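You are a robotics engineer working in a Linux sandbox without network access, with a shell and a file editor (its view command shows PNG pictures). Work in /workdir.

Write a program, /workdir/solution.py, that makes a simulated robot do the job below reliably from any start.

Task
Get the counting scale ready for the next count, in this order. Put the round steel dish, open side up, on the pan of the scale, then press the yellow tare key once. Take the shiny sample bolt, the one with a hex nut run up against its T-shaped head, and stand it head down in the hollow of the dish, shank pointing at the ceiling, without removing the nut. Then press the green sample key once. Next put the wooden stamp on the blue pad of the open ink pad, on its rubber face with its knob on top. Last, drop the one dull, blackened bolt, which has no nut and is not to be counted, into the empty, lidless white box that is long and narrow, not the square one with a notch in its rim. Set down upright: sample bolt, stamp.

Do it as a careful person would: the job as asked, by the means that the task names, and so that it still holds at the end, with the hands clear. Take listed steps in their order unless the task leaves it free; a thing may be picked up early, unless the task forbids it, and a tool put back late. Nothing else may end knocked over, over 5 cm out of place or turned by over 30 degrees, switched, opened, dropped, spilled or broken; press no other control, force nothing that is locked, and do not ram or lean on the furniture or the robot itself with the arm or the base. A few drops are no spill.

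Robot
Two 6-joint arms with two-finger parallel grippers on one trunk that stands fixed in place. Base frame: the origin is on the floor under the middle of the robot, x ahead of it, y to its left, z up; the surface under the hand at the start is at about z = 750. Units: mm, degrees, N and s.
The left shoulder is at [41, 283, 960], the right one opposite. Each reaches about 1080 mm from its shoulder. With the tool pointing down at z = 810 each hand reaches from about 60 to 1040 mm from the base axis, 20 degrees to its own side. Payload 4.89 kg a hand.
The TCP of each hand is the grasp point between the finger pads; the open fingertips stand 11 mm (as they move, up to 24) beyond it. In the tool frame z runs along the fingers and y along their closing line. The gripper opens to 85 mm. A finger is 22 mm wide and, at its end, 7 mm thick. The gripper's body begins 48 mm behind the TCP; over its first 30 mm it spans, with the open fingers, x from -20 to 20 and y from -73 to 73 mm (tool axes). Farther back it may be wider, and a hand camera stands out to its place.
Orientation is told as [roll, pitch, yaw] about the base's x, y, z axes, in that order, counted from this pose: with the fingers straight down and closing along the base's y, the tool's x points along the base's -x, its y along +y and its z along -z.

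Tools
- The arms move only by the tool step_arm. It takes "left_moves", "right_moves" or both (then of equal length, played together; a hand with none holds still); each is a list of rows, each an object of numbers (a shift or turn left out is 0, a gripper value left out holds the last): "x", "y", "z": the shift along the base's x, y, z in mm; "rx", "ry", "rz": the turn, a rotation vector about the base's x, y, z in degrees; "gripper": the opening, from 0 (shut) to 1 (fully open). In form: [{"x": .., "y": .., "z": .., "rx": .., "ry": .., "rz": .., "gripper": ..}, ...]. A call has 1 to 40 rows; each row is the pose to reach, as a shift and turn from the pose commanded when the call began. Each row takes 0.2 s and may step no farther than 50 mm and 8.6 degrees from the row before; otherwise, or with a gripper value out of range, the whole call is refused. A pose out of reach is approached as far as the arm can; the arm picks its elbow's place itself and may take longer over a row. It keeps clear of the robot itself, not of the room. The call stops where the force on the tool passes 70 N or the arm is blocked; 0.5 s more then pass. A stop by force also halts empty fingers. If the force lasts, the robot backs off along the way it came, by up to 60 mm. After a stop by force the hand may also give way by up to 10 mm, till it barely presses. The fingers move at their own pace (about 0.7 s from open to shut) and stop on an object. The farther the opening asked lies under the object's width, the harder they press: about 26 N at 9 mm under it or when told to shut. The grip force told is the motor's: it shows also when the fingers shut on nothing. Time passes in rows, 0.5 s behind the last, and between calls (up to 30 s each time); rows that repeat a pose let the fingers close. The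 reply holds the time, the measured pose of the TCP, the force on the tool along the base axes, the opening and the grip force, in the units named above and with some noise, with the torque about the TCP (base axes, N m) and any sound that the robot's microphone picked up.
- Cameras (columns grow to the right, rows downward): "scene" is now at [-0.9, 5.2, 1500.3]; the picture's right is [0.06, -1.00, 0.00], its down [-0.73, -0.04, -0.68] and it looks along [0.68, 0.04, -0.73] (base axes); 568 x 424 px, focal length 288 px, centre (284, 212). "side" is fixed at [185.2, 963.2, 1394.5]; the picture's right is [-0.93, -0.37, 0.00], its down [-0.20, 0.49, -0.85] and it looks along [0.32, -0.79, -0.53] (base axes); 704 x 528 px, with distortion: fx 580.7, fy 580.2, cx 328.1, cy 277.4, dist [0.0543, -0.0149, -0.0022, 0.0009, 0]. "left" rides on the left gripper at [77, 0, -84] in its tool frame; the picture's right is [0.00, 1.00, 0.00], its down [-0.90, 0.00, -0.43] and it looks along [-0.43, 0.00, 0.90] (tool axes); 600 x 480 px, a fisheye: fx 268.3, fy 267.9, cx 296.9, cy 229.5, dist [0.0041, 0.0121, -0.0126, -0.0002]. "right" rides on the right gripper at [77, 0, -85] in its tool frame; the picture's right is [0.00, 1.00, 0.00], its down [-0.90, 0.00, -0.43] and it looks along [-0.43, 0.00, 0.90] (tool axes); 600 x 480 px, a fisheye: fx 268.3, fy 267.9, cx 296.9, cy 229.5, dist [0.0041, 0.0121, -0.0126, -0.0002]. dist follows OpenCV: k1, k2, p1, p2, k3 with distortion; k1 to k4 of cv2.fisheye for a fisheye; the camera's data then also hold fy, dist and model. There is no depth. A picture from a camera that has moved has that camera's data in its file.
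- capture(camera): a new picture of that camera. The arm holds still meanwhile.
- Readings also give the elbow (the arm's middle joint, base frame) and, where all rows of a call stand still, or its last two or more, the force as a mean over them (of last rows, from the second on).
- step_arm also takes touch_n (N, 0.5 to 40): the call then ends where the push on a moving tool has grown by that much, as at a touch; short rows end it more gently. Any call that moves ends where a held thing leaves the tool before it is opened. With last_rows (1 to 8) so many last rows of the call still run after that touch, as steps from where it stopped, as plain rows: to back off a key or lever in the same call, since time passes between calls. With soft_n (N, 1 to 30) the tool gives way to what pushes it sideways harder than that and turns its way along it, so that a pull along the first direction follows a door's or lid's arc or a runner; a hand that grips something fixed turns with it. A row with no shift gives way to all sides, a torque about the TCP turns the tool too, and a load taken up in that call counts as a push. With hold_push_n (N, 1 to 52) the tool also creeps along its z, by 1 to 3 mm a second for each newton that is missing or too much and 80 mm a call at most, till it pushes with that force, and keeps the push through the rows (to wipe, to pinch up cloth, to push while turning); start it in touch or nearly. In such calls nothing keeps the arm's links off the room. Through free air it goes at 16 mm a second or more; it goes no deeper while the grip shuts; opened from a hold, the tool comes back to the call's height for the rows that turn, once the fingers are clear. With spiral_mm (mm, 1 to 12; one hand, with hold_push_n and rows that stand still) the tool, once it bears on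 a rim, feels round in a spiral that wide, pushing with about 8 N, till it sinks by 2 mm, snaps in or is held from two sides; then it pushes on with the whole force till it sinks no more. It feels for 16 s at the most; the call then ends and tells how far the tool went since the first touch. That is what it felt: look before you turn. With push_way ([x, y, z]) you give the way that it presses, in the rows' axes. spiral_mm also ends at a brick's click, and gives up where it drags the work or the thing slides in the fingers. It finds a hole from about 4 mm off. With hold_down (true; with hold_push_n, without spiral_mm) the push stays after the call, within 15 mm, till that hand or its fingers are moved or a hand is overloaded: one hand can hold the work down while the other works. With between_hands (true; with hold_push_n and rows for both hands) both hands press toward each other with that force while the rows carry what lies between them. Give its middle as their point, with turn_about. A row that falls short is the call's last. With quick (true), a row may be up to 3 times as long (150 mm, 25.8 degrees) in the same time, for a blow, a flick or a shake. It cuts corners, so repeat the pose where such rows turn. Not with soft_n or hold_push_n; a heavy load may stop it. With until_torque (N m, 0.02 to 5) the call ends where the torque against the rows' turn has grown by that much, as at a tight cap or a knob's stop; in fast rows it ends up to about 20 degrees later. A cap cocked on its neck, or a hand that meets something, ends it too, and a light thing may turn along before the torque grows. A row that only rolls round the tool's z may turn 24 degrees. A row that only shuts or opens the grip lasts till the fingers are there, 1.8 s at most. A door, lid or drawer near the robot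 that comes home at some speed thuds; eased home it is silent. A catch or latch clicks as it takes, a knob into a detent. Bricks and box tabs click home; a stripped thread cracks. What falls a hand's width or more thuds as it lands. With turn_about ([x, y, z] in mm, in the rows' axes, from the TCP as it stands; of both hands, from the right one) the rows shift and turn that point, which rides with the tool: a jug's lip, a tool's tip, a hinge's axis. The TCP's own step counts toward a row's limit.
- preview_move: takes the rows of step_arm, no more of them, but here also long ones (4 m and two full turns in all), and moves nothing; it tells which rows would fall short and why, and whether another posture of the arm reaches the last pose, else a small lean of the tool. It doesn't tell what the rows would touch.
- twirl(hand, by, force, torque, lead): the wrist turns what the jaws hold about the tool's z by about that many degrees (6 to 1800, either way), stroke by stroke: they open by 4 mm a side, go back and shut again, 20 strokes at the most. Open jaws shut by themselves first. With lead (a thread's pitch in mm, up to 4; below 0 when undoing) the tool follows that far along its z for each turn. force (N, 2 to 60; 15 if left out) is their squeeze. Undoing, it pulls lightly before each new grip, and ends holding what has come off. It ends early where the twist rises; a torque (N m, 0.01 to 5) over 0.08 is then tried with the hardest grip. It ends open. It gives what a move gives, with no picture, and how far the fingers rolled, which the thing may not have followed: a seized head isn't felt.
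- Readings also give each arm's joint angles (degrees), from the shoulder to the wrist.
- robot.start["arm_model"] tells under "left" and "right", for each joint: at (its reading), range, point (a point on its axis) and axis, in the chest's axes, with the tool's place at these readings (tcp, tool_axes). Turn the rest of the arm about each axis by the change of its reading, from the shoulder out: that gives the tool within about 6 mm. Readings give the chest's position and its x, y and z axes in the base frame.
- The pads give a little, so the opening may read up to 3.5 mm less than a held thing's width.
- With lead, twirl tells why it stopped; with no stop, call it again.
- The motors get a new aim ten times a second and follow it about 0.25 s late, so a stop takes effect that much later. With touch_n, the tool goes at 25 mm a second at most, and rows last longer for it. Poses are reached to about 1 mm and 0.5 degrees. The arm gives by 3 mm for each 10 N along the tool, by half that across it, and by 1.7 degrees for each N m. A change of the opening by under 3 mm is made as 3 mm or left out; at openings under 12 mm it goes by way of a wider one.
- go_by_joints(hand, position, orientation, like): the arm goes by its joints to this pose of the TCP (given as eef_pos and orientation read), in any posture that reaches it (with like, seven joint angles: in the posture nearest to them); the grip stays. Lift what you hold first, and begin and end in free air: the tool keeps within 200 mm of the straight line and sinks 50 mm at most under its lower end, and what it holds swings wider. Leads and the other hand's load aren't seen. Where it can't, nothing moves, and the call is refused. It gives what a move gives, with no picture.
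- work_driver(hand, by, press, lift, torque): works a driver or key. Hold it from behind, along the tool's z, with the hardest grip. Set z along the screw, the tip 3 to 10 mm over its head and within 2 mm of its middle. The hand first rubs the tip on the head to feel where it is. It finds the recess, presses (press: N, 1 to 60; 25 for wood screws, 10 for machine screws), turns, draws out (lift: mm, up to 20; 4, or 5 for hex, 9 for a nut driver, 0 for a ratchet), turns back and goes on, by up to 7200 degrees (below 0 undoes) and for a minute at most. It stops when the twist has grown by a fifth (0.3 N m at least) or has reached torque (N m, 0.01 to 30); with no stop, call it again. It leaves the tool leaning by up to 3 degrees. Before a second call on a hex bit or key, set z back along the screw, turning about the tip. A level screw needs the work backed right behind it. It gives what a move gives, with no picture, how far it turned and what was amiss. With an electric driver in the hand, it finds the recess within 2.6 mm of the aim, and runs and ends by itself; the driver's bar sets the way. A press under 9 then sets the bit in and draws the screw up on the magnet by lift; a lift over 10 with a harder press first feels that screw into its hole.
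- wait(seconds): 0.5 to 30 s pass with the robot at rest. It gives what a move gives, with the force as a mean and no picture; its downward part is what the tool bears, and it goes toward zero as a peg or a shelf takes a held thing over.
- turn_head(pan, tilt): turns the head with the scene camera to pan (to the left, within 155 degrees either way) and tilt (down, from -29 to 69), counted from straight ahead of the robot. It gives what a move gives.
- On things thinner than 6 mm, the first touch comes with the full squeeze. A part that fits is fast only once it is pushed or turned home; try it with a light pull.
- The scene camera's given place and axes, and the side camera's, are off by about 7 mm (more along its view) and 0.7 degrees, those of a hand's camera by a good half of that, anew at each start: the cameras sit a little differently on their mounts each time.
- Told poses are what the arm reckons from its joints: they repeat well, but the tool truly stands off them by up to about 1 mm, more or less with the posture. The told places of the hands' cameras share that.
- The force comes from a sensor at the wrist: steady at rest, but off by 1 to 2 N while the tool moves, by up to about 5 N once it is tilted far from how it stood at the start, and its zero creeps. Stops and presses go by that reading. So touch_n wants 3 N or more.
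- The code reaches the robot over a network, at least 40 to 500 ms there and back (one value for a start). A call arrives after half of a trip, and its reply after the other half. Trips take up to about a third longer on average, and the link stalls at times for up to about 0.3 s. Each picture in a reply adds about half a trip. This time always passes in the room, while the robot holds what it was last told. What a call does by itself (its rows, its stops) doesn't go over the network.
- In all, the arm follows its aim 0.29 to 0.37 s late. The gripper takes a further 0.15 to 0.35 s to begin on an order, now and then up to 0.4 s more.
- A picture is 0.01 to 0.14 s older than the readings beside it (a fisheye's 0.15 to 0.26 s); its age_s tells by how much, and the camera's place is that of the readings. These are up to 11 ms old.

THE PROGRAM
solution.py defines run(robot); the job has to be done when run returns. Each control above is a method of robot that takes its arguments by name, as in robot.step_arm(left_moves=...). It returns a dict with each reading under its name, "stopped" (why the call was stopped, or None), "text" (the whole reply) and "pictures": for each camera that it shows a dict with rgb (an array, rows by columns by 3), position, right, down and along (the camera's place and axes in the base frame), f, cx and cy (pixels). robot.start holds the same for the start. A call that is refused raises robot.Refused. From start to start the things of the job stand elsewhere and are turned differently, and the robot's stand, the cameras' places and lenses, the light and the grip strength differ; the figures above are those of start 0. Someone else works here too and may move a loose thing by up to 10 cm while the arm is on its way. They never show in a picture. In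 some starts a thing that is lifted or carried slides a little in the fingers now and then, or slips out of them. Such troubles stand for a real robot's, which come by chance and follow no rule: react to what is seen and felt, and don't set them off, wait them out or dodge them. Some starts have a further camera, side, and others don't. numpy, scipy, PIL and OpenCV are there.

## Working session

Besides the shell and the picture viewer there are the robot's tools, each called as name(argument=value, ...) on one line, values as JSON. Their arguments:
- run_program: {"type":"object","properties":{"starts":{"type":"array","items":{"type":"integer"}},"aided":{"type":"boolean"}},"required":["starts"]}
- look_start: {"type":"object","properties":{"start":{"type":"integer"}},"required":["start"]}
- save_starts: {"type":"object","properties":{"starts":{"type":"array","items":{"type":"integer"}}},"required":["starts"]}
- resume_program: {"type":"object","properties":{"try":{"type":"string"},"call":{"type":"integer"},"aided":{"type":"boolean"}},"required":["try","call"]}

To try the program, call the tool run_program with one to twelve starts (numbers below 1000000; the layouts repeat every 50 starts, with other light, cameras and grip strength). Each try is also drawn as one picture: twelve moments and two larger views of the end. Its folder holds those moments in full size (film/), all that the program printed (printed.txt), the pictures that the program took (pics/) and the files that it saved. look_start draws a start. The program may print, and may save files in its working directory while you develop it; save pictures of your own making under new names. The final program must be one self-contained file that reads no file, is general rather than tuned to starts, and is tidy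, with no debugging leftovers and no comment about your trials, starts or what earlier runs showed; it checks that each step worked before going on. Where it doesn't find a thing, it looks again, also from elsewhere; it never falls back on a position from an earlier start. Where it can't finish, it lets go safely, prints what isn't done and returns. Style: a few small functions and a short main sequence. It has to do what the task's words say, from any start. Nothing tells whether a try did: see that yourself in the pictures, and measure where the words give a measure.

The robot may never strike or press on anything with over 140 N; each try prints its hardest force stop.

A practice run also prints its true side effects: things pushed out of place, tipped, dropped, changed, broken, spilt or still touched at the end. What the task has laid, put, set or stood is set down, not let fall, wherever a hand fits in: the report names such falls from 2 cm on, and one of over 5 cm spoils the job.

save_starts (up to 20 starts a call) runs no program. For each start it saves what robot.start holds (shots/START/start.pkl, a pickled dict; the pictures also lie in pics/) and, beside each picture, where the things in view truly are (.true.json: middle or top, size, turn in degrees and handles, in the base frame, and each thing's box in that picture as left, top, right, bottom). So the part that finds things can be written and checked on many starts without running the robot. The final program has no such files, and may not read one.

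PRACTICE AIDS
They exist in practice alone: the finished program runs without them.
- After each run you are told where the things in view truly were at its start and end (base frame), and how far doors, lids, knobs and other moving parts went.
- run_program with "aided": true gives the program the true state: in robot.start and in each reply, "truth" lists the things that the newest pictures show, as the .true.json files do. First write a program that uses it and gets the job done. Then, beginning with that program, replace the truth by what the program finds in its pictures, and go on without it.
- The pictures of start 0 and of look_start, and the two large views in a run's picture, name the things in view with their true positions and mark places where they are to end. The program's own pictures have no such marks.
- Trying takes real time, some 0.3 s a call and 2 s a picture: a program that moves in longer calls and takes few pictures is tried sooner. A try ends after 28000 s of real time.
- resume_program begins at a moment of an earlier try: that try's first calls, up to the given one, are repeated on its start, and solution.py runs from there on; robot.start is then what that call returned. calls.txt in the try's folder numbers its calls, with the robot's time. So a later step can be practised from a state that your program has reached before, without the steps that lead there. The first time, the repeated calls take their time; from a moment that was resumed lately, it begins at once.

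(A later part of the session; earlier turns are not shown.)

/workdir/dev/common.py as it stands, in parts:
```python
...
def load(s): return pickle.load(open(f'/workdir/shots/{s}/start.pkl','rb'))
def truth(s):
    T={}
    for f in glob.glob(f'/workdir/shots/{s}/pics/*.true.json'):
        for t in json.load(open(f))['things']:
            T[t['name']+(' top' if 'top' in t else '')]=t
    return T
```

```bash
cd /workdir; cat dev/aided_v1.py; cat dev/kin.py; cat dev/common.py; cat dev/cam.py; cat dev/pics.py; cat dev/t_coarse.py
```

```text
import numpy as np, cv2, pickle
from scipy.spatial.transform import Rotation as Rot
DOWN=np.diag([-1.,1.,-1.])
def Rz(a): return Rot.from_euler('z',a,degrees=True).as_matrix()
def Ry(a): return Rot.from_euler('y',a,degrees=True).as_matrix()
def Rx(a): return Rot.from_euler('x',a,degrees=True).as_matrix()
class B:
    def __init__(s,robot): s.r=robot; s.last=robot.start; s.log=[]
    def pose(s,h):
        return np.array(s.last[h+'_eef_pos']), Rot.from_euler('xyz',s.last[h+'_orientation'],degrees=True).as_matrix()@DOWN
    def rows(s,h,p,R,g,step=40,turn=7):
        p0,R0=s.pose(h)
        d=np.array(p,float)-p0 if p is not None else np.zeros(3)
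        w=Rot.from_matrix(R@R0.T).as_rotvec(degrees=True) if R is not None else np.zeros(3)
        n=max(1,int(np.ceil(max(np.linalg.norm(d)/step,np.linalg.norm(w)/turn))))
        out=[]
        for i in range(1,n+1):
            r=dict(zip(['x','y','z','rx','ry','rz'],map(float,np.r_[d,w]*i/n)))
            if g is not None: r['gripper']=g
            out.append(r)
        return out
    def move(s,h,p=None,R=None,g=None,step=40,turn=7,**k):
        s.last=s.r.step_arm(**{h+'_moves':s.rows(h,p,R,g,step,turn)},**k)
        print(h,p,'->',s.last[h+'_eef_pos'],s.last[h+'_orientation'],s.last[h+'_width'],s.last[h+'_wrist_force'],s.last[h+'_joint angles'],s.last['stopped'],list(s.last.get('pictures',{})),s.last['clock'])
        return s.last
    def cap(s,c,name=None):
        r=s.r.capture(camera=c); 
        s.log.append((name,c,r)); return r
    def save(s): pickle.dump(s.log,open('log.pkl','wb'))
def run(robot):
    b=B(robot); L='left'; Rt='right'
    T={}; held=[None]; P=[]
    def upd(r):
        for t in r.get('truth',[]):
            n=t['name']+(' top' if 'top' in t else ''); c=np.array(t.get('centre',t.get('top')))
            if n in T and n!=held[0] and n in('steel parts dish','sample bolt','rubber stamp','blackened t-bolt','ink pad top','oblong lidless box','counting scale'):
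                o=np.array(T[n].get('centre',T[n].get('top')))
                if np.linalg.norm(o-c)>6: P.append(f'MOVED {n} {o} {T[n]["yaw"]} -> {c} {t["yaw"]} tilt {t.get("tilt")} at {b.last["clock"]} hand {b.last["left_eef_pos"]}')
            T[n]=t
    rel=[None]
    def mv(h,*a,**k):
        r=b.move(h,*a,**k); upd(r)
        if r['stopped'] and 'touch_n' not in k or 'heard' in r['text']: P.append(f"stop {r['stopped']} "+r['text'].split('head pan')[1])
        if held[0]:
            t=T[held[0]]; p,R=b.pose(L); q=R.T@(np.array(t['centre'])-p)
            if rel[0] is None or np.linalg.norm(q-rel[0])>1.8:
                P.append(f"rel {held[0]} {q.round(1)} c {t['centre']} yaw {t['yaw']} tilt {t['tilt']} w {r['left_width']} f {r['left_finger_force']} t {r['clock']}"); rel[0]=q
        return r
    def look(c=L): upd(b.cap(c))
    def grip(g,n=None):
        b.last=robot.step_arm(left_moves=[{'gripper':g}]); upd(b.last); held[0]=n; rel[0]=None
    def hops(p,R,n,**k):
        p0,R0=b.pose(L); w=Rot.from_matrix(R@R0.T).as_rotvec()
        for i in range(1,n+1): mv(L,p0+(np.array(p)-p0)*i/n,Rot.from_rotvec(w*i/n).as_matrix()@R0,**k)
    def chase(n,goto):
        for i in range(3):
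            c=np.array(T[n]['centre']); out=goto(c,T[n]['yaw']); look()
            if np.linalg.norm(c-T[n]['centre'])<3: break
        return out
    def key(n):
        mv(L,[450,150,1000],DOWN); k=np.array(T[n]['handles'][0])
        mv(Rt,k+[0,0,130],DOWN,g=0); mv(Rt,k+[0,0,28],DOWN); mv(Rt,k+[0,0,12],DOWN,step=1,touch_n=10); mv(Rt,k+[0,0,130],DOWN); mv(Rt,PARK,DOWN)
    def body():
        pan=np.array(T['scale pan top']['top'])
        R=Rx(-20)@DOWN; z=R[:,2]
        def go(d,yaw):
            g=np.array([d[0],d[1]+73,792])-1*z; mv(L,g-z*60+[0,0,60],R,g=0.35); mv(L,g-z*35,R); return g
        g=chase('steel parts dish',go)
        mv(L,g,R,step=5,touch_n=5); grip(0,'steel parts dish'); mv(L)
        hops(g+[0,0,90],R,3,step=15)
        p=np.array([pan[0],pan[1]+73,854])-z
        hops(p+[0,0,28],R,4,step=25); look()
        mv(L,p+[0,0,-8],R,step=2,touch_n=4)
        grip(0.35); mv(L,p-z*60,R,step=15)
        key('tare key')
        R=Rx(33)@Rz(-90)@DOWN; z=R[:,2]; x=R[:,0]
        def go(c,yaw):
            gp=c+[0,-10,0]; low=24*z-11*x; tcp=gp-17*z; tcp[2]=751.2-low[2]
            mv(L,tcp+[0,0,150],R,g=0.35); mv(L,tcp+[0,0,20],R,step=20); return tcp
        tcp=chase('sample bolt',go); c=np.array(T['sample bolt']['centre'])
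        mv(L,tcp,R,step=2,touch_n=4); grip(0,'sample bolt'); mv(L)
        hops(tcp+[0,0,150],R,3,step=15); look()
        R2=Rx(-95)@R
        head=Rx(-95)@(np.array([c[0],c[1]+28.5,759.5])-tcp)
        dish=np.array(T['steel parts dish']['centre']); t2=np.array([dish[0],dish[1],826])-head
        hops([t2[0],t2[1],950],R2,4,step=25,turn=5); look()
        mv(L,t2+[0,0,15],R2,step=10); mv(L,t2+[0,0,-6],R2,step=1,touch_n=3)
        grip(0.35); mv(L,b.pose(L)[0]+[0,0,60],R2,step=10); P.append(str(T['sample bolt']))
        key('sample key')
        def fold(a): return (a+90)%180-90
        def go(c,yaw):
            R=Rz(fold(yaw))@DOWN; mv(L,[c[0],c[1],930],R,g=0.6); mv(L,[c[0],c[1],865],R); return c,R
        c,R=chase('rubber stamp',go)
        mv(L,[c[0],c[1],818],R,step=5,touch_n=5); grip(0,'rubber stamp'); mv(L)
        hops([c[0],c[1],870],R,2,step=15); look()
        pad=T['ink pad top']; R=Rz(fold(pad['yaw']))@DOWN
        hops([*pad['top'][:2],870],R,4,step=25); look()
        mv(L,[*pad['top'][:2],825],R,step=2,touch_n=4); grip(0.6); mv(L,[*pad['top'][:2],930],R);P.append(str(T['rubber stamp']))
        def go(c,yaw):
            R=Rz(fold(yaw))@DOWN; mv(L,[c[0],c[1],930],R,g=0.4); mv(L,[c[0],c[1],800],R); return c,R
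        c,R=chase('blackened t-bolt',go)
        mv(L,[c[0],c[1],775],R,step=2,touch_n=5); grip(0,'blackened t-bolt'); mv(L)
        hops([c[0],c[1],930],R,3,step=15); look()
        bx=np.array(T['oblong lidless box']['centre'])
        R=Rz(-14)@Ry(-25)@Rz(-35)@DOWN
        hops([bx[0]-20,bx[1]+20,930],R,5,step=30); look()
        mv(L,[bx[0]-10,bx[1]+10,835],R,step=5,touch_n=5); look(); grip(0.4); look(); mv(L,[bx[0]-20,bx[1]+20,930],R); look()
        mv(L,[600,300,1000],DOWN)
    upd(robot.start); PARK=[420,-560,1150]
    import io,contextlib
    with contextlib.redirect_stdout(io.StringIO()):
        mv('right',[400,-250,1100],DOWN,g=0); look(Rt); mv('right',PARK,DOWN,g=0)
        try: body()
        except Exception as e: P.append(repr(e))
    open('notes.txt','w').write('\n'.join(P)+'\n'); print('done')
    b.save()
import numpy as np
from base import *
J=[0,1,3,4,5,6]
def rot(v): return cv2.Rodrigues(np.asarray(v,float))[0]
class Arm:
    def __init__(s,start,h):
        m=start['arm_model'][h]; A=np.array(start['chest axes']).T; o=np.array(start['chest position'])
        s.at=np.array(m['at'])[J]; s.lim=np.array(m['range'])[J]
        s.pt=np.array(m['point'])[J]@A.T+o; s.ax=np.array(m['axis'])[J]@A.T
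        s.tcp=A@m['tcp']+o; s.R=A@np.array(m['tool_axes']).T
    def fk(s,q):
        R=np.eye(3); t=np.zeros(3); P=[];X=[]
        for p,a,d in zip(s.pt,s.ax,np.radians(q-s.at)):
            P.append(R@p+t); X.append(R@a)
            Q=rot(a*d); t=t+R@(p-Q@p); R=R@Q
        return R@s.tcp+t,R@s.R,np.array(P),np.array(X)
    def ik(s,q,p,R):
        q=q.copy()
        for i in range(60):
            p0,R0,P,X=s.fk(q)
            e=np.r_[p-p0,300*cv2.Rodrigues(R@R0.T)[0].ravel()]
            if np.linalg.norm(e)<.3: return q
            Jm=np.vstack([np.cross(X,p0-P).T,300*X.T])
            dq=np.degrees(np.linalg.solve(Jm.T@Jm+25*np.eye(6),Jm.T@e))
            q=np.clip(q+dq*min(1,15/np.abs(dq).max()),s.lim[:,0],s.lim[:,1])
        return None
import pickle,json,glob,numpy as np
def load(s): return pickle.load(open(f'/workdir/shots/{s}/start.pkl','rb'))
def truth(s):
    T={}
    for f in glob.glob(f'/workdir/shots/{s}/pics/*.true.json'):
        for t in json.load(open(f))['things']:
            T[t['name']+(' top' if 'top' in t else '')]=t
    return T
import numpy as np, cv2
class View:
    def __init__(s,p):
        s.rgb=p['rgb']; s.pos=np.array(p['position'],float)
        R=np.array([p['right'],p['down'],p['along']],float).T
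        u,_,vt=np.linalg.svd(R); s.R=u@vt
        s.fx=p['f']; s.fy=p.get('fy',p['f']); s.cx=p['cx']; s.cy=p['cy']
        s.model=p.get('model'); s.k=np.array(p.get('dist',[0,0,0,0,0]),float)
    def project(s,P):
        q=(np.asarray(P,float)-s.pos)@s.R
        x,y,z=q[...,0],q[...,1],q[...,2]
        if s.model=='fisheye':
            r=np.hypot(x,y)+1e-9; t=np.arctan2(r,z); t2=t*t; k=s.k
            d=t*(1+t2*(k[0]+t2*(k[1]+t2*(k[2]+t2*k[3]))))/r
            u,v=x*d,y*d
        else:
            x=x/z;y=y/z;r2=x*x+y*y;k=s.k
            d=1+r2*(k[0]+r2*(k[1]+r2*k[4]))
            u=x*d+2*k[2]*x*y+k[3]*(r2+2*x*x); v=y*d+k[2]*(r2+2*y*y)+2*k[3]*x*y
        return np.stack([s.fx*u+s.cx,s.fy*v+s.cy],-1)
    def rays(s,uv):
        uv=np.asarray(uv,float); x=(uv[...,0]-s.cx)/s.fx; y=(uv[...,1]-s.cy)/s.fy
        if s.model=='fisheye':
            d=np.hypot(x,y)+1e-9; t=d.copy(); k=s.k
            for _ in range(8):
                t2=t*t; t=d/(1+t2*(k[0]+t2*(k[1]+t2*(k[2]+t2*k[3]))))
            q=np.stack([x/d*np.sin(t),y/d*np.sin(t),np.cos(t)],-1)
        else:
            q=np.stack([x,y,np.ones_like(x)],-1); q/=np.linalg.norm(q,axis=-1,keepdims=True)
        return q@s.R.T
    def on_plane(s,uv,z):
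        d=s.rays(uv); return s.pos+d*((z-s.pos[2])/d[...,2])[...,None]
    def ortho(s,c,half,z,res):
        hx,hy=(half,half) if np.isscalar(half) else half
        xs=c[0]+np.arange(hx,-hx,-res); ys=c[1]+np.arange(hy,-hy,-res)
        X,Y=np.meshgrid(xs,ys,indexing='ij')
        uv=s.project(np.stack([X,Y,np.full_like(X,z)],-1)).astype(np.float32)
        return cv2.remap(s.rgb,uv[...,0],uv[...,1],cv2.INTER_CUBIC)
def grid(im,px):
    im=im.copy(); h,w=im.shape[:2]
    for k in range(-30,31):
        cv2.line(im,(int(w/2+k*px),0),(int(w/2+k*px),6 if k else h),(0,255,255),1)
        cv2.line(im,(0,int(h/2+k*px)),(6 if k else w,int(h/2+k*px)),(0,255,255),1)
    return im
def sheet(ims,n,path):
    h=max(i.shape[0] for i in ims); w=max(i.shape[1] for i in ims)
    ims=[np.pad(i if i.ndim==3 else np.dstack([i]*3),((0,h-i.shape[0]),(0,w-i.shape[1]),(0,0))) for i in ims]
    while len(ims)%n: ims.append(ims[0]*0)
    cv2.imwrite(path,np.vstack([np.hstack(ims[i:i+n]) for i in range(0,len(ims),n)])[:,:,::-1])
import cv2,glob,numpy as np,sys,os
d=glob.glob(f'/workdir/runs/{sys.argv[1]}*')[0]
n=int(sys.argv[2]); w=int(sys.argv[3]); sel=sys.argv[4:]
fs=sorted(f for f in glob.glob(d+'/pics/*.png') if not os.path.basename(f).startswith('000'))
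if sel: fs=[f for f in fs if any(int(os.path.basename(f).split('_')[0])==int(s) for s in sel)]
ims=[]
for f in fs:
    im=cv2.resize(cv2.imread(f),(w,w*4//5),interpolation=cv2.INTER_AREA); cv2.putText(im,os.path.basename(f)[:-4],(3,14),0,0.5,(0,255,255),1); ims.append(im)
while len(ims)%n: ims.append(ims[0]*0)
cv2.imwrite('/workdir/dev/m0.png',np.vstack([np.hstack(ims[i:i+n]) for i in range(0,len(ims),n)]))
import time,sys
exec(open('p0_head.py').read()+open('p1_see.py').read())
from common import *
np.set_printoptions(precision=0,suppress=True,linewidth=200)
for s in range(0,40,2):
    d=load(s); T=truth(s); v=View(d['pictures']['scene']); out=[]
    t0=time.time()
    k=find_keys(v,(450,0),(300,600)); out.append('keys %s'%(None if k is None else (k[0]-T['tare key']['handles'][0])[:2]))
    for n,sh,mid,half in(('steel parts dish',DISH,(480,200),(220,450)),('rubber stamp',STAMP,(480,200),(220,450)),('ink pad top',PAD,(480,200),(220,450)),('oblong lidless box',BOX,(800,100),(450,800))):
        f=locate(v,sh,mid,half,count=2); t=T[n]; c=t.get('centre',t.get('top'))
        out.append('%s e%.0f a%.0f %.2f/%.2f'%(n[:7],apart(f[0].place,c),wrap(f[0].yaw-t['yaw']-90*(sh is BOX),180)*bool(sh.period),f[0].score,f[1].score))
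    print(s,*out,'%.1fs'%(time.time()-t0),sep=' | ')
```

View /workdir/start0/pics/000_scene.png

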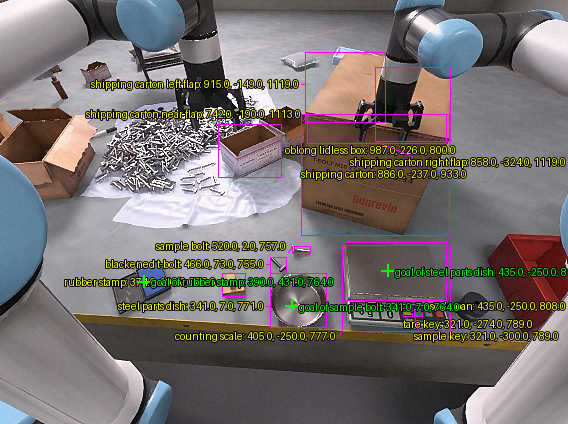

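```bash
cd /workdir; ls runs/007_start1 runs/007_start1/pics | head -60; cat runs/007_start2/notes.txt; cat shots/0/pics/*scene*.true.json | head -c 5000
```

```text
runs/007_start1:
calls.txt
film
film.png
log.pkl
notes.txt
pics
printed.txt
solution.py

runs/007_start1/pics:
000_left.json
000_left.png
000_right.json
000_right.png
000_scene.json
000_scene.png
000_side.json
000_side.png
002_right.json
002_right.png
007_left.json
007_left.png
020_left.json
020_left.png
037_left.json
037_left.png
046_left.json
046_left.png
052_left.json
052_left.png
070_left.json
070_left.png
077_left.json
077_left.png
083_left.json
083_left.png
091_left.json
091_left.png
099_left.json
099_left.png
106_left.json
106_left.png
109_left.json
109_left.png
111_left.json
111_left.png
113_left.json
113_left.png
MOVED steel parts dish [373.  83. 771.] 174.0 -> [382.  26. 771.] 173.0 tilt 0 at 8.2 hand [373.1, 168.3, 826.2]
rel steel parts dish [ -2.4 -61.1  45.5] c [384.0, 26.0, 771.0] yaw 175.0 tilt 0 w 4.4 f 35.6 t 16.4
stop stopped in row 12 (right hand): the force on the tool changed by as much as was asked; the commanded pose now lies on the row's line, as far along as the tool got , tilt: [-2.3, 52.6]
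heard: click
stopped in row 12 (right hand): the force on the tool changed by as much as was asked; the commanded pose now lies on the row's line, as far along as the tool got
rel sample bolt [ 4.7  0.4 27.2] c [520.0, -48.0, 757.0] yaw 88.0 tilt 95 w 10.0 f 37.5 t 59.5
{'name': 'sample bolt', 'centre': [439.0, -299.0, 854.0], 'size': [10.0, 22.0, 57.0], 'yaw': -92.0, 'tilt': 0, 'foot_top_z': [826.0, 883.0]}
stop stopped in row 12 (right hand): the force on the tool changed by as much as was asked; the commanded pose now lies on the row's line, as far along as the tool got , tilt: [-2.3, 52.6]
heard: click
stopped in row 12 (right hand): the force on the tool changed by as much as was asked; the commanded pose now lies on the row's line, as far along as the tool got
rel rubber stamp [-0.5 -0.1 29. ] c [528.0, 49.0, 789.0] yaw -176.0 tilt 0 w 28.3 f 37.9 t 106.2
{'name': 'rubber stamp', 'centre': [349.0, 379.0, 803.0], 'size': [62.0, 30.0, 78.0], 'yaw': -119.0, 'tilt': 0, 'foot_top_z': [764.0, 842.0]}
rel blackened t-bolt [ 0.   0.4 20. ] c [341.0, 229.0, 755.0] yaw -67.0 tilt 0 w 10.0 f 37.8 t 135.9
{"time_s": 0.0, "things": [{"name": "steel parts dish", "centre": [341.0, 7.0, 771.0], "size": [150.0, 146.0, 42.0], "yaw": -87.0, "tilt": 0, "foot_top_z": [750.0, 792.0], "box": [270, 273, 326, 327]}, {"name": "scale pan", "top": [435.0, -250.0, 812.0], "size": [236.0, 160.0], "yaw": -90.0}, {"name": "tare key", "centre": [321.0, -274.0, 789.0], "handles": [[321.0, -274.0, 792.0]], "moves": "slides", "axis": [0.0, 0.0, -1.0], "now": -0.0, "shut_open": [0.0, 2.0], "box": [403, 308, 412, 316]}, {"name": "sample bolt", "centre": [520.0, 2.0, 757.0], "size": [10.0, 22.0, 57.0], "yaw": 90.0, "tilt": 95, "foot_top_z": [750.0, 765.0], "box": [292, 246, 310, 253]}, {"name": "dish",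 "top": [341.0, 7.0, 764.0], "size": [94.0, 94.0], "yaw": -87.0}, {"name": "sample key", "centre": [321.0, -300.0, 789.0], "handles": [[321.0, -300.0, 792.0]], "moves": "slides", "axis": [0.0, 0.0, -1.0], "now": -0.0, "shut_open": [0.0, 2.0], "box": [414, 309, 422, 316]}, {"name": "rubber stamp", "centre": [374.0, 190.0, 789.0], "size": [62.0, 30.0, 78.0], "yaw": 103.0, "tilt": 0, "foot_top_z": [750.0, 828.0], "box": [222, 273, 245, 296]}, {"name": "ink pad", "top": [390.0, 431.0, 764.0], "size": [96.0, 58.0], "yaw": 36.0}, {"name": "blackened t-bolt", "centre": [466.0, 73.0, 755.0], "size": [57.0, 22.0, 10.0], "yaw": 46.0, "tilt": 0, "foot_top_z": [750.0, 760.0], "box": [270, 257, 286, 273]}, {"name": "oblong lidless box", "centre": [987.0, 226.0, 800.0], "size": [142.0, 208.0, 100.0], "yaw": -139.0, "tilt": 0, "foot_top_z": [750.0, 850.0], "box": [218, 124, 281, 177]}, {"name": "shipping carton near flap", "centre": [742.0, -190.0, 1113.0], "handles": [[820.0, -215.0, 1113.0]], "moves": "turns", "axis": [-0.31, -0.95, 0.0], "pivot": [658.0, -163.0, 1110.0], "now": -0.0, "shut_open": [0.0, 150.0], "box": [307, 114, 446, 143]}, {"name": "shipping carton right flap", "centre": [858.0, -324.0, 1119.0], "handles": [[883.0, -246.0, 1119.0]], "moves": "turns", "axis": [0.95, -0.31, 0.0], "pivot": [831.0, -408.0, 1116.0], "now": -0.0, "shut_open": [0.0, 150.0], "box": [375, 67, 450, 141]}, {"name": "shipping carton left flap", "centre": [915.0, -149.0, 1119.0], "handles": [[890.0, -227.0, 1119.0]], "moves": "turns", "axis": [-0.95, 0.31, 0.0], "pivot": [941.0, -65.0, 1116.0], "now": -0.0, "shut_open": [0.0, 150.0], "box": [305, 52, 385, 122]}, {"name": "shipping carton", "centre": [886.0, -237.0, 933.0], "size": [360.0, 480.0, 366.0], "yaw": -108.0, "tilt": 0, "foot_top_z": [750.0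, 1116.0], "box": [301, 114, 449, 235]}, {"name": "scale pan", "centre": [435.0, -250.0, 808.0], "size": [242.0, 165.0, 7.0], "yaw": -90.0, "tilt": 0, "foot_top_z": [805.0, 812.0], "box": [345, 242, 446, 300]}, {"name": "counting scale", "centre": [405.0, -250.0, 777.0], "size": [250.0, 230.0, 54.0], "yaw": -90.0, "tilt": 0, "foot_top_z": [750.0, 804.0], "box": [342, 245, 450, 331]}]}
```

```bash
cd /workdir/dev; python pics.py 007_start3 4 480; python - <<'E'
from common import *
import numpy as np
for s in range(40):
    T=truth(s); sc=np.array(T['counting scale']['centre'])
    def f(n):
        if n not in T: return None
        t=T[n]; c=np.array(t.get('centre',t.get('top'))); return (int(c[0]-sc[0]+405),int(c[1]-sc[1]-250),int(t['yaw']))
    print(s,sc[:2],T['counting scale']['yaw'],'dish',f('steel parts dish'),'sb',f('sample bolt'),'bb',f('blackened t-bolt'),'st',f('rubber stamp'),'pad',f('ink pad top'),'box',f('oblong lidless box'))
E
```

```text
0 [ 405. -250.] -90.0 dish (341, 7, -87) sb (520, 2, 90) bb (466, 73, 46) st (374, 190, 103) pad (390, 431, 36) box (987, 226, -139)
1 [ 405. -300.] -90.0 dish (346, 75, 93) sb (520, 2, 90) bb (555, 142, 89) st (420, 407, 78) pad (342, 235, 6) box (987, 226, -139)Traceback (most recent call last):
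  File "<stdin>", line 4, in <module>
KeyError: 'counting scale'
```

View /workdir/dev/m0.png

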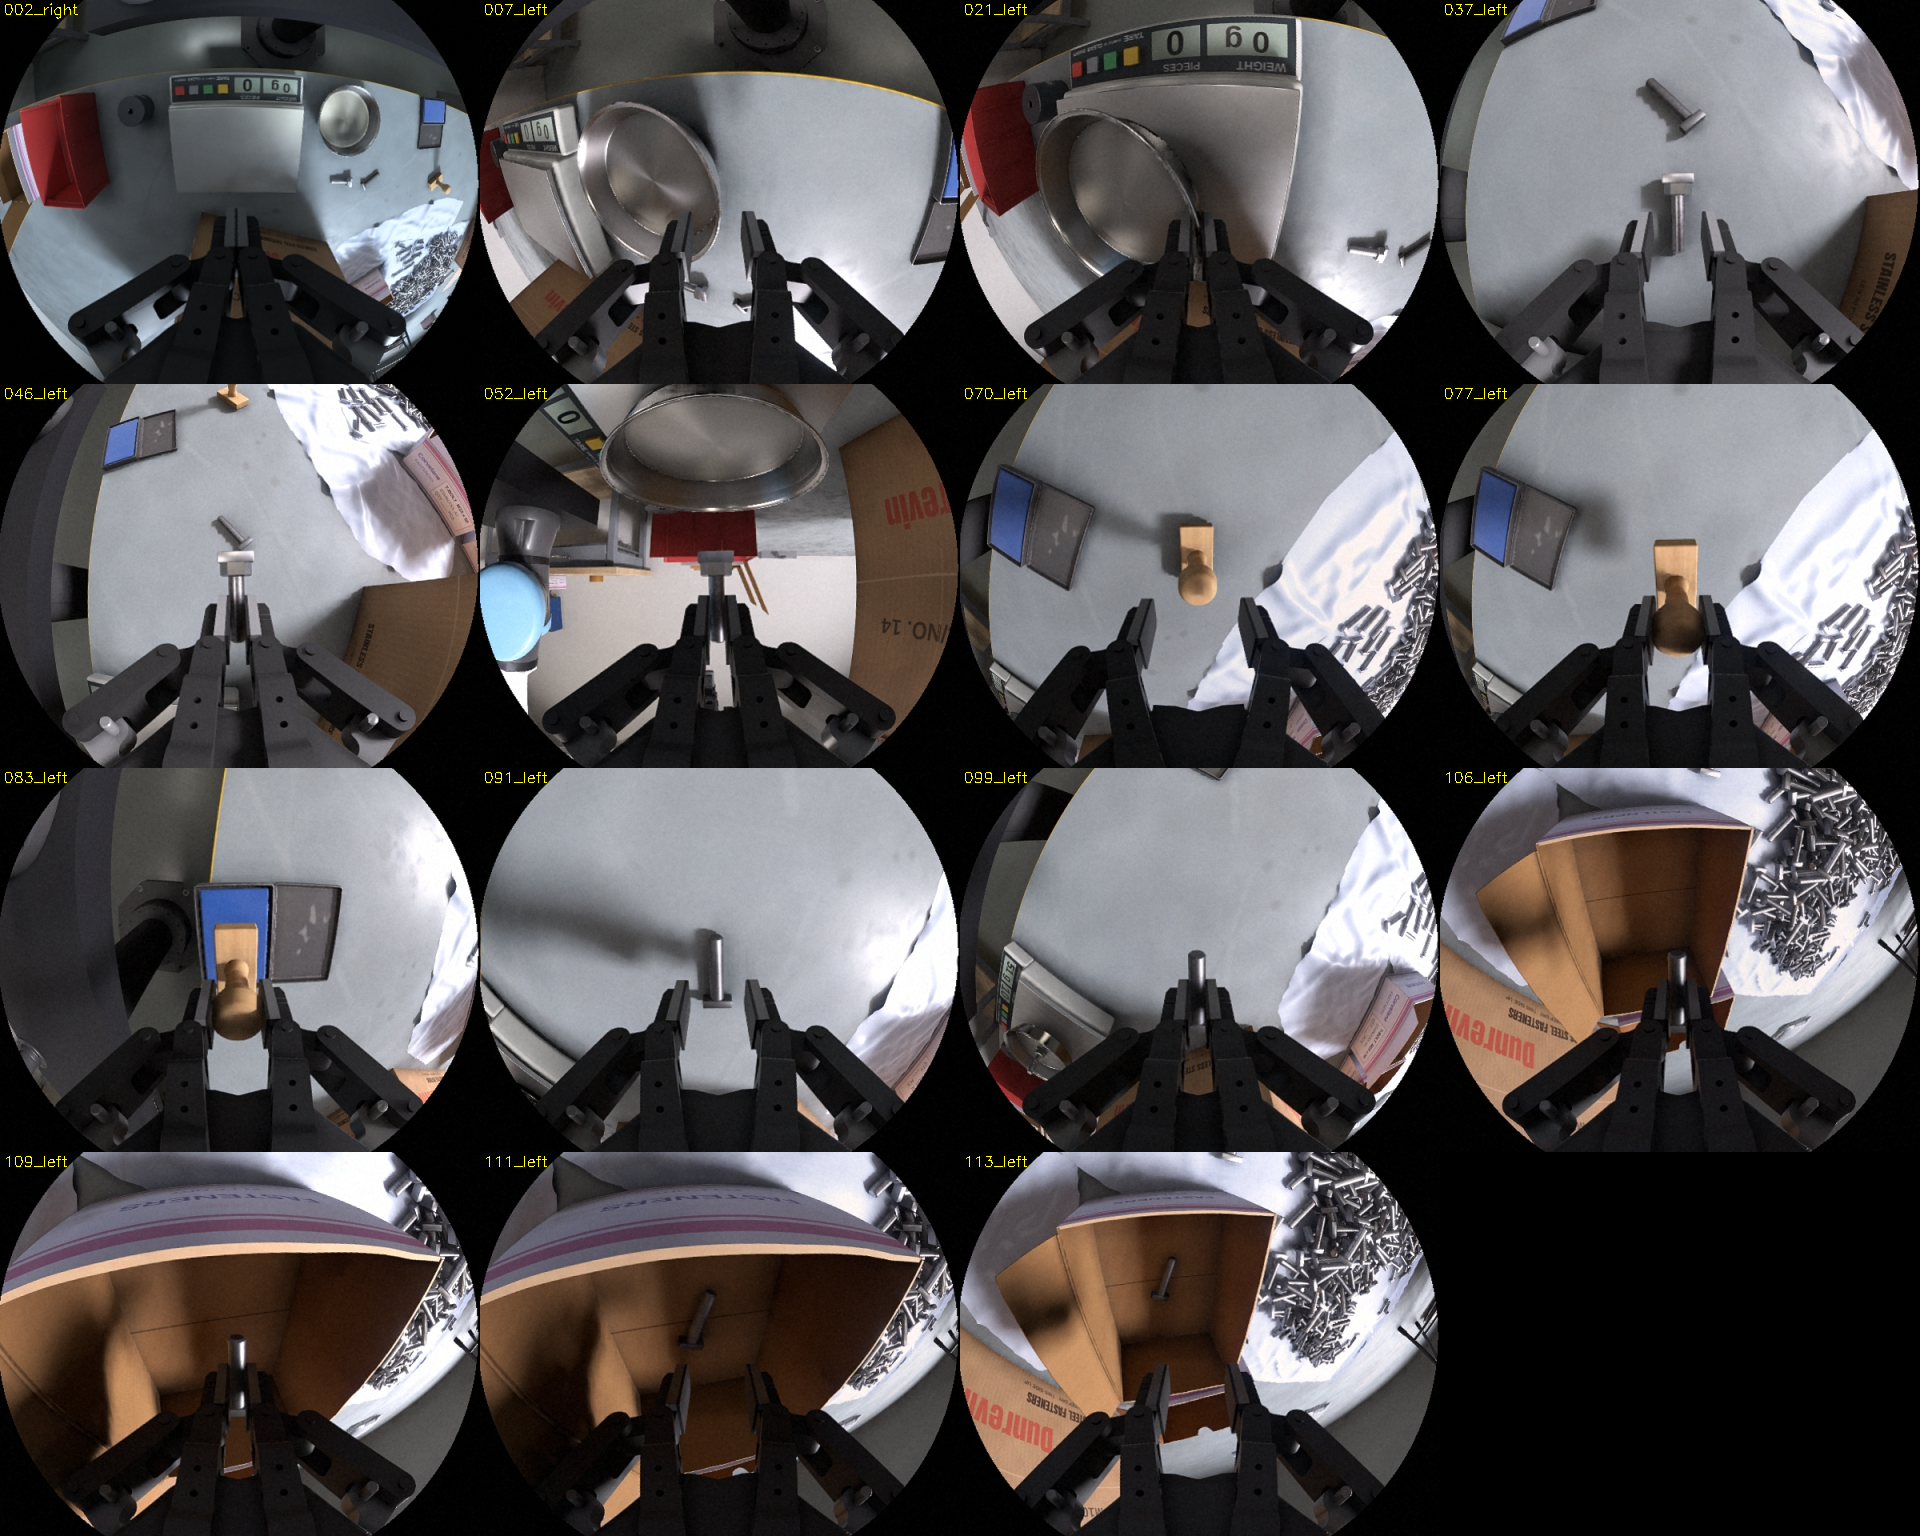

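```bash
cd /workdir/dev; ls ../shots | tr '\n' ' '; python - <<'E'
from common import *
import numpy as np,os
for s in sorted(map(int,os.listdir('../shots'))):
    T=truth(s)
    if 'counting scale' not in T: print(s,'no scale',list(T)[:3]); continue
    sc=np.array(T['counting scale']['centre'])
    def f(n):
        if n not in T: return None
        t=T[n]; c=np.array(t.get('centre',t.get('top'))); return (int(c[0]-sc[0]+405),int(c[1]-sc[1]-250),int(t['yaw']))
    print(s,sc[:2],'dish',f('steel parts dish'),'sb',f('sample bolt'),'bb',f('blackened t-bolt'),'st',f('rubber stamp'),'pad',f('ink pad top'),'box',f('oblong lidless box'))
E
python - <<'E'
import pickle
d=pickle.load(open('/workdir/shots/0/start.pkl','rb'))
print({k:v for k,v in d.items() if k not in('pictures','text')})
print({k:v for k,v in d['pictures']['left'].items() if k!='rgb'})
print(d['text'])
E
```

```text
0 1 10 11 12 13 14 15 16 17 18 19 2 20 21 22 23 24 25 26 27 28 29 3 30 31 32 33 34 35 36 37 38 39 4 5 6 7 8 9 0 [ 405. -250.] dish (341, 7, -87) sb (520, 2, 90) bb (466, 73, 46) st (374, 190, 103) pad (390, 431, 36) box (987, 226, -139)
1 [ 405. -300.] dish (346, 75, 93) sb (520, 2, 90) bb (555, 142, 89) st (420, 407, 78) pad (342, 235, 6) box (987, 226, -139)
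2 no scale ['steel parts dish', 'scale pan top', 'tare key']
3 [ 405. -250.] dish (371, -17, 93) sb (520, 2, 90) bb (516, 91, 131) st (517, 370, 128) pad (309, 280, -82) box (987, 226, -139)
4 [ 405. -250.] dish (398, 30, 4) sb (520, 2, 90) bb (424, 156, -179) st (526, 284, -3) pad (372, 406, 4) box (987, 226, -139)
5 [ 455. -300.] dish (358, -9, -39) sb (520, 2, 90) bb (463, 301, -6) st (354, 528, 19) pad (342, 442, 174) box (987, 226, -139)
6 [ 405. -200.] dish (360, 49, 176) sb (520, 2, 90) bb (563, 342, 89) st (504, 193, -57) pad (346, 305, -35) box (987, 226, -139)
7 [ 405. -200.] dish (378, 101, -12) sb (520, 2, 90) bb (554, 226, 150) st (518, 482, -93) pad (410, 377, 119) box (987, 226, -139)
8 [ 405. -250.] dish (343, -29, -93) sb (520, 2, 90) bb (565, 95, 100) st (490, 437, 94) pad (375, 289, -165) box (987, 226, -139)
9 [ 405. -200.] dish (371, 4, 135) sb (520, 2, 90) bb (462, 170, -96) st (522, 416, 39) pad (378, 311, 88) box (987, 226, -139)
10 [ 405. -250.] dish (359, 8, -89) sb (520, 2, 90) bb (487, 335, -27) st (401, 393, 75) pad (395, 186, 87) box (987, 226, -139)
11 [ 405. -300.] dish (376, 142, 100) sb (520, 2, 90) bb (324, 290, -11) st (562, 398, 98) pad (387, 532, 170) box (987, 226, -139)
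12 [ 405. -250.] dish (358, 40, 2) sb (520, 2, 90) bb (442, 377, 77) st (511, 237, 17) pad (328, 193, -71) box (987, 226, -139)
13 [ 405. -200.] dish (340, 9, -90) sb (520, 2, 90) bb (518, 114, 88) st (385, 436, -3) pad (363, 170, -61) box (987, 226, -139)
14 [ 455. -300.] dish (390, 4, 179) sb (520, 2, 90) bb (572, 368, -89) st (357, 167, -117) pad (321, 338, -72) box (987, 226, -139)
15 [ 405. -200.] dish (377, 64, -53) sb (520, 2, 90) bb (520, 249, -68) st (511, 520, 102) pad (402, 281, 72) box (987, 226, -139)
16 [ 405. -250.] dish (380, 107, -179) sb (520, 2, 90) bb (538, 126, -119) st (389, 520, 52) pad (379, 283, 99) box (987, 226, -139)
17 [ 405. -250.] dish (359, -14, -24) sb (520, 2, 90) bb (502, 219, 54) st (472, 303, 92) pad (321, 253, -121) box (987, 226, -139)
18 [ 405. -250.] dish (370, -5, 96) sb (520, 2, 90) bb (412, 227, 138) st (464, 134, 173) pad (396, 456, -103) box (987, 226, -139)
19 [ 405. -250.] dish (356, 89, -10) sb (520, 2, 90) bb (503, 91, 100) st (542, 284, -154) pad (402, 319, 165) box (987, 226, -139)
20 no scale ['steel parts dish', 'scale pan top', 'tare key']
21 no scale ['steel parts dish', 'scale pan top', 'tare key']
22 [ 455. -200.] dish (391, 6, 3) sb (520, 2, 90) bb (515, 147, -165) st (428, 161, 38) pad (415, 379, 131) box (987, 226, -139)
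23 [ 455. -250.] dish (383, -4, 136) sb (520, 2, 90) bb (386, 213, -100) st (311, 206, 34) pad (349, 401, 169) box (987, 226, -139)
24 [ 405. -250.] dish (380, -12, 95) sb (520, 2, 90) bb (306, 198, 167) st (534, 386, 26) pad (310, 288, -78) box (987, 226, -139)
25 [ 455. -300.] dish (371, 12, -20) sb (520, 2, 90) bb (494, 417, 139) st (311, 456, 176) pad (342, 304, -176) box (987, 226, -139)
26 [ 405. -250.] dish (359, 63, 2) sb (520, 2, 90) bb (482, 157, 75) st (426, 511, -19) pad (416, 300, 55) box (987, 226, -139)
27 [ 405. -200.] dish (380, 30, -90) sb (520, 2, 90) bb (532, 203, 145) st (515, 526, 3) pad (397, 225, 19) box (987, 226, -139)
28 [ 455. -250.] dish (367, 107, 101) sb (520, 2, 90) bb (541, 93, 151) st (493, 481, 140) pad (444, 340, 92) box (987, 226, -139)
29 [ 405. -200.] dish (356, -2, 129) sb (520, 2, 90) bb (551, 200, 154) st (426, 498, -147) pad (392, 383, 166) box (987, 226, -139)
30 [ 455. -200.] dish (356, 95, -25) sb (520, 2, 90) bb (554, 277, 171) st (405, 458, 162) pad (395, 352, 119) box (987, 226, -139)
31 no scale ['steel parts dish', 'scale pan top', 'tare key']
32 [ 405. -250.] dish (376, 68, 22) sb (520, 2, 90) bb (502, 228, -11) st (549, 543, 154) pad (466, 422, 78) box (987, 226, -139)
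33 no scale ['steel parts dish', 'scale pan top', 'tare key']
34 [ 405. -250.] dish (340, 83, 8) sb (520, 2, 90) bb (528, 169, -50) st (535, 388, -40) pad (334, 317, -144) box (987, 226, -139)
35 no scale ['steel parts dish', 'scale pan top', 'tare key']
36 [ 455. -200.] dish (416, 34, 176) sb (520, 2, 90) bb (554, 178, -69) st (434, 513, 20) pad (333, 283, -35) box (987, 226, -139)
37 [ 455. -300.] dish (393, -24, 88) sb (520, 2, 90) bb (427, 151, -92) st (346, 177, 39) pad (430, 456, 29) box (987, 226, -139)
38 no scale ['steel parts dish', 'scale pan top', 'tare key']
39 [ 455. -200.] dish (417, -3, 95) sb (520, 2, 90) bb (297, 169, -119) st (471, 164, -148) pad (475, 441, 1) box (987, 226, -139)
{'stopped': None, 'clock': 0.0, 'left_eef_pos': [577.9, 214.2, 1154.0], 'left_orientation': [0.0, 0.0, 0.0], 'left_wrist_force': [0.0, 0.0, 0.0], 'left_ft_torque': [0.0, 0.0, 0.0], 'left_width': 85.3, 'left_finger_force': 0.1, 'left_joint angles': [7.7, 6.6, 0.0, 81.4, 88.0, 90.0, 7.7], 'left_elbow': [108.1, 405.8, 1381.6], 'right_eef_pos': [615.3, -181.0, 1107.7], 'right_orientation': [0.0, 0.0, 0.0], 'right_wrist_force': [0.0, 0.0, 0.0], 'right_ft_torque': [0.0, 0.0, 0.0], 'right_width': 85.3, 'right_finger_force': 0.0, 'right_joint angles': [10.5, 13.4, 0.0, 80.0, 93.4, 90.0, 10.5], 'right_elbow': [156.0, -395.0, 1373.0], 'chest position': [0.0, -0.1, 960.0], 'chest axes': [[1.0, -0.0002, 0.0], [0.0002, 1.0, 0.0], [0.0, 0.0, 1.0]], 'head pan, tilt': [3.5, 47.0], 'arm_model': {'left': {'at': [7.74, 6.6, 0.0, 81.37, 88.02, 89.99, 7.73], 'range': [[-170.0, 170.0], [-95.0, 112.0], [0.0, 0.0], [2.0, 164.0], [-66.0, 273.0], [-170.0, 170.0], [-175.0, 175.0]], 'point': [[60.0, 420.0, 0.0], [41.4, 283.3, 0.0], [41.4, 283.3, 0.0], [107.5, 406.5, 422.2], [495.7, 353.7, 436.0], [478.6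, 227.9, 436.0], [577.7, 214.4, 336.1]], 'axis': [[0.0, 0.0, -1.0], [0.1347, 0.9909, 0.0], [0.0, 0.0, 0.0], [0.1347, 0.9909, 0.0], [-0.1347, -0.9909, 0.0], [0.9909, -0.1347, 0.0007], [-0.0007, 0.0003, 1.0]], 'slides': [False, False, False, False, False, False, False], 'tcp': [577.8, 214.4, 194.1], 'tool_axes': [[-1.0, 0.0001, -0.0007], [0.0001, 1.0, -0.0003], [0.0007, -0.0003, -1.0]]}, 'right': {'at': [10.48, 13.42, 0.0, 80.03, 93.43, 89.98, 10.47], 'range': [[-170.0, 170.0], [-95.0, 112.0], [0.0, 0.0], [2.0, 164.0], [-66.0, 273.0], [-170.0, 170.0], [-175.0, 175.0]], 'point': [[60.0, -420.0, 0.0], [34.9, -284.3, 0.0], [34.9, -284.3, 0.0], [155.7, -395.2, 413.4], [540.5, -324.0, 389.8], [517.3, -199.1, 389.8], [615.6, -180.9, 289.8]], 'axis': [[0.0, 0.0, 1.0], [-0.1819, 0.9833, 0.0], [0.0, 0.0, 0.0], [-0.1819, 0.9833, 0.0], [0.1819, -0.9833, 0.0], [-0.9833, -0.1819, 0.0004], [-0.0005, 0.0002, -1.0]], 'slides': [False, False, False, False, False, False, False], 'tcp': [615.6, -180.9, 147.7], 'tool_axes': [[-1.0, -0.0002, 0.0005], [-0.0002, 1.0, 0.0002], [-0.0005, 0.0002, -1.0]]}}}
{'position': array([ 502. ,  213.6, 1238.2]), 'right': array([-9.e-04,  1.e+00,  1.e-03]), 'down': array([9.021e-01, 3.000e-04, 4.316e-01]), 'along': array([ 0.4316,  0.0013, -0.9021]), 'f': 268.3, 'cx': 296.9, 'cy': 229.5, 'fy': 267.9, 'dist': array([ 0.0041,  0.0121, -0.0126, -0.0002]), 'model': 'fisheye', 'age_s': 0.214}
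clock: 0.0
left_eef_pos: [577.9, 214.2, 1154.0]
left_orientation: [0.0, 0.0, 0.0]
left_wrist_force: [0.0, 0.0, 0.0]
left_ft_torque: [0.0, 0.0, 0.0]
left_width: 85.3
left_finger_force: 0.1
left_joint angles: [7.7, 6.6, 0.0, 81.4, 88.0, 90.0, 7.7]
left_elbow: [108.1, 405.8, 1381.6]
right_eef_pos: [615.3, -181.0, 1107.7]
right_orientation: [0.0, 0.0, 0.0]
right_wrist_force: [0.0, 0.0, 0.0]
right_ft_torque: [0.0, 0.0, 0.0]
right_width: 85.3
right_finger_force: 0.0
right_joint angles: [10.5, 13.4, 0.0, 80.0, 93.4, 90.0, 10.5]
right_elbow: [156.0, -395.0, 1373.0]
chest position: [0.0, -0.1, 960.0]
chest axes: [[1.0, -0.0002, 0.0], [0.0002, 1.0, 0.0], [0.0, 0.0, 1.0]]
head pan, tilt: [3.5, 47.0]
```

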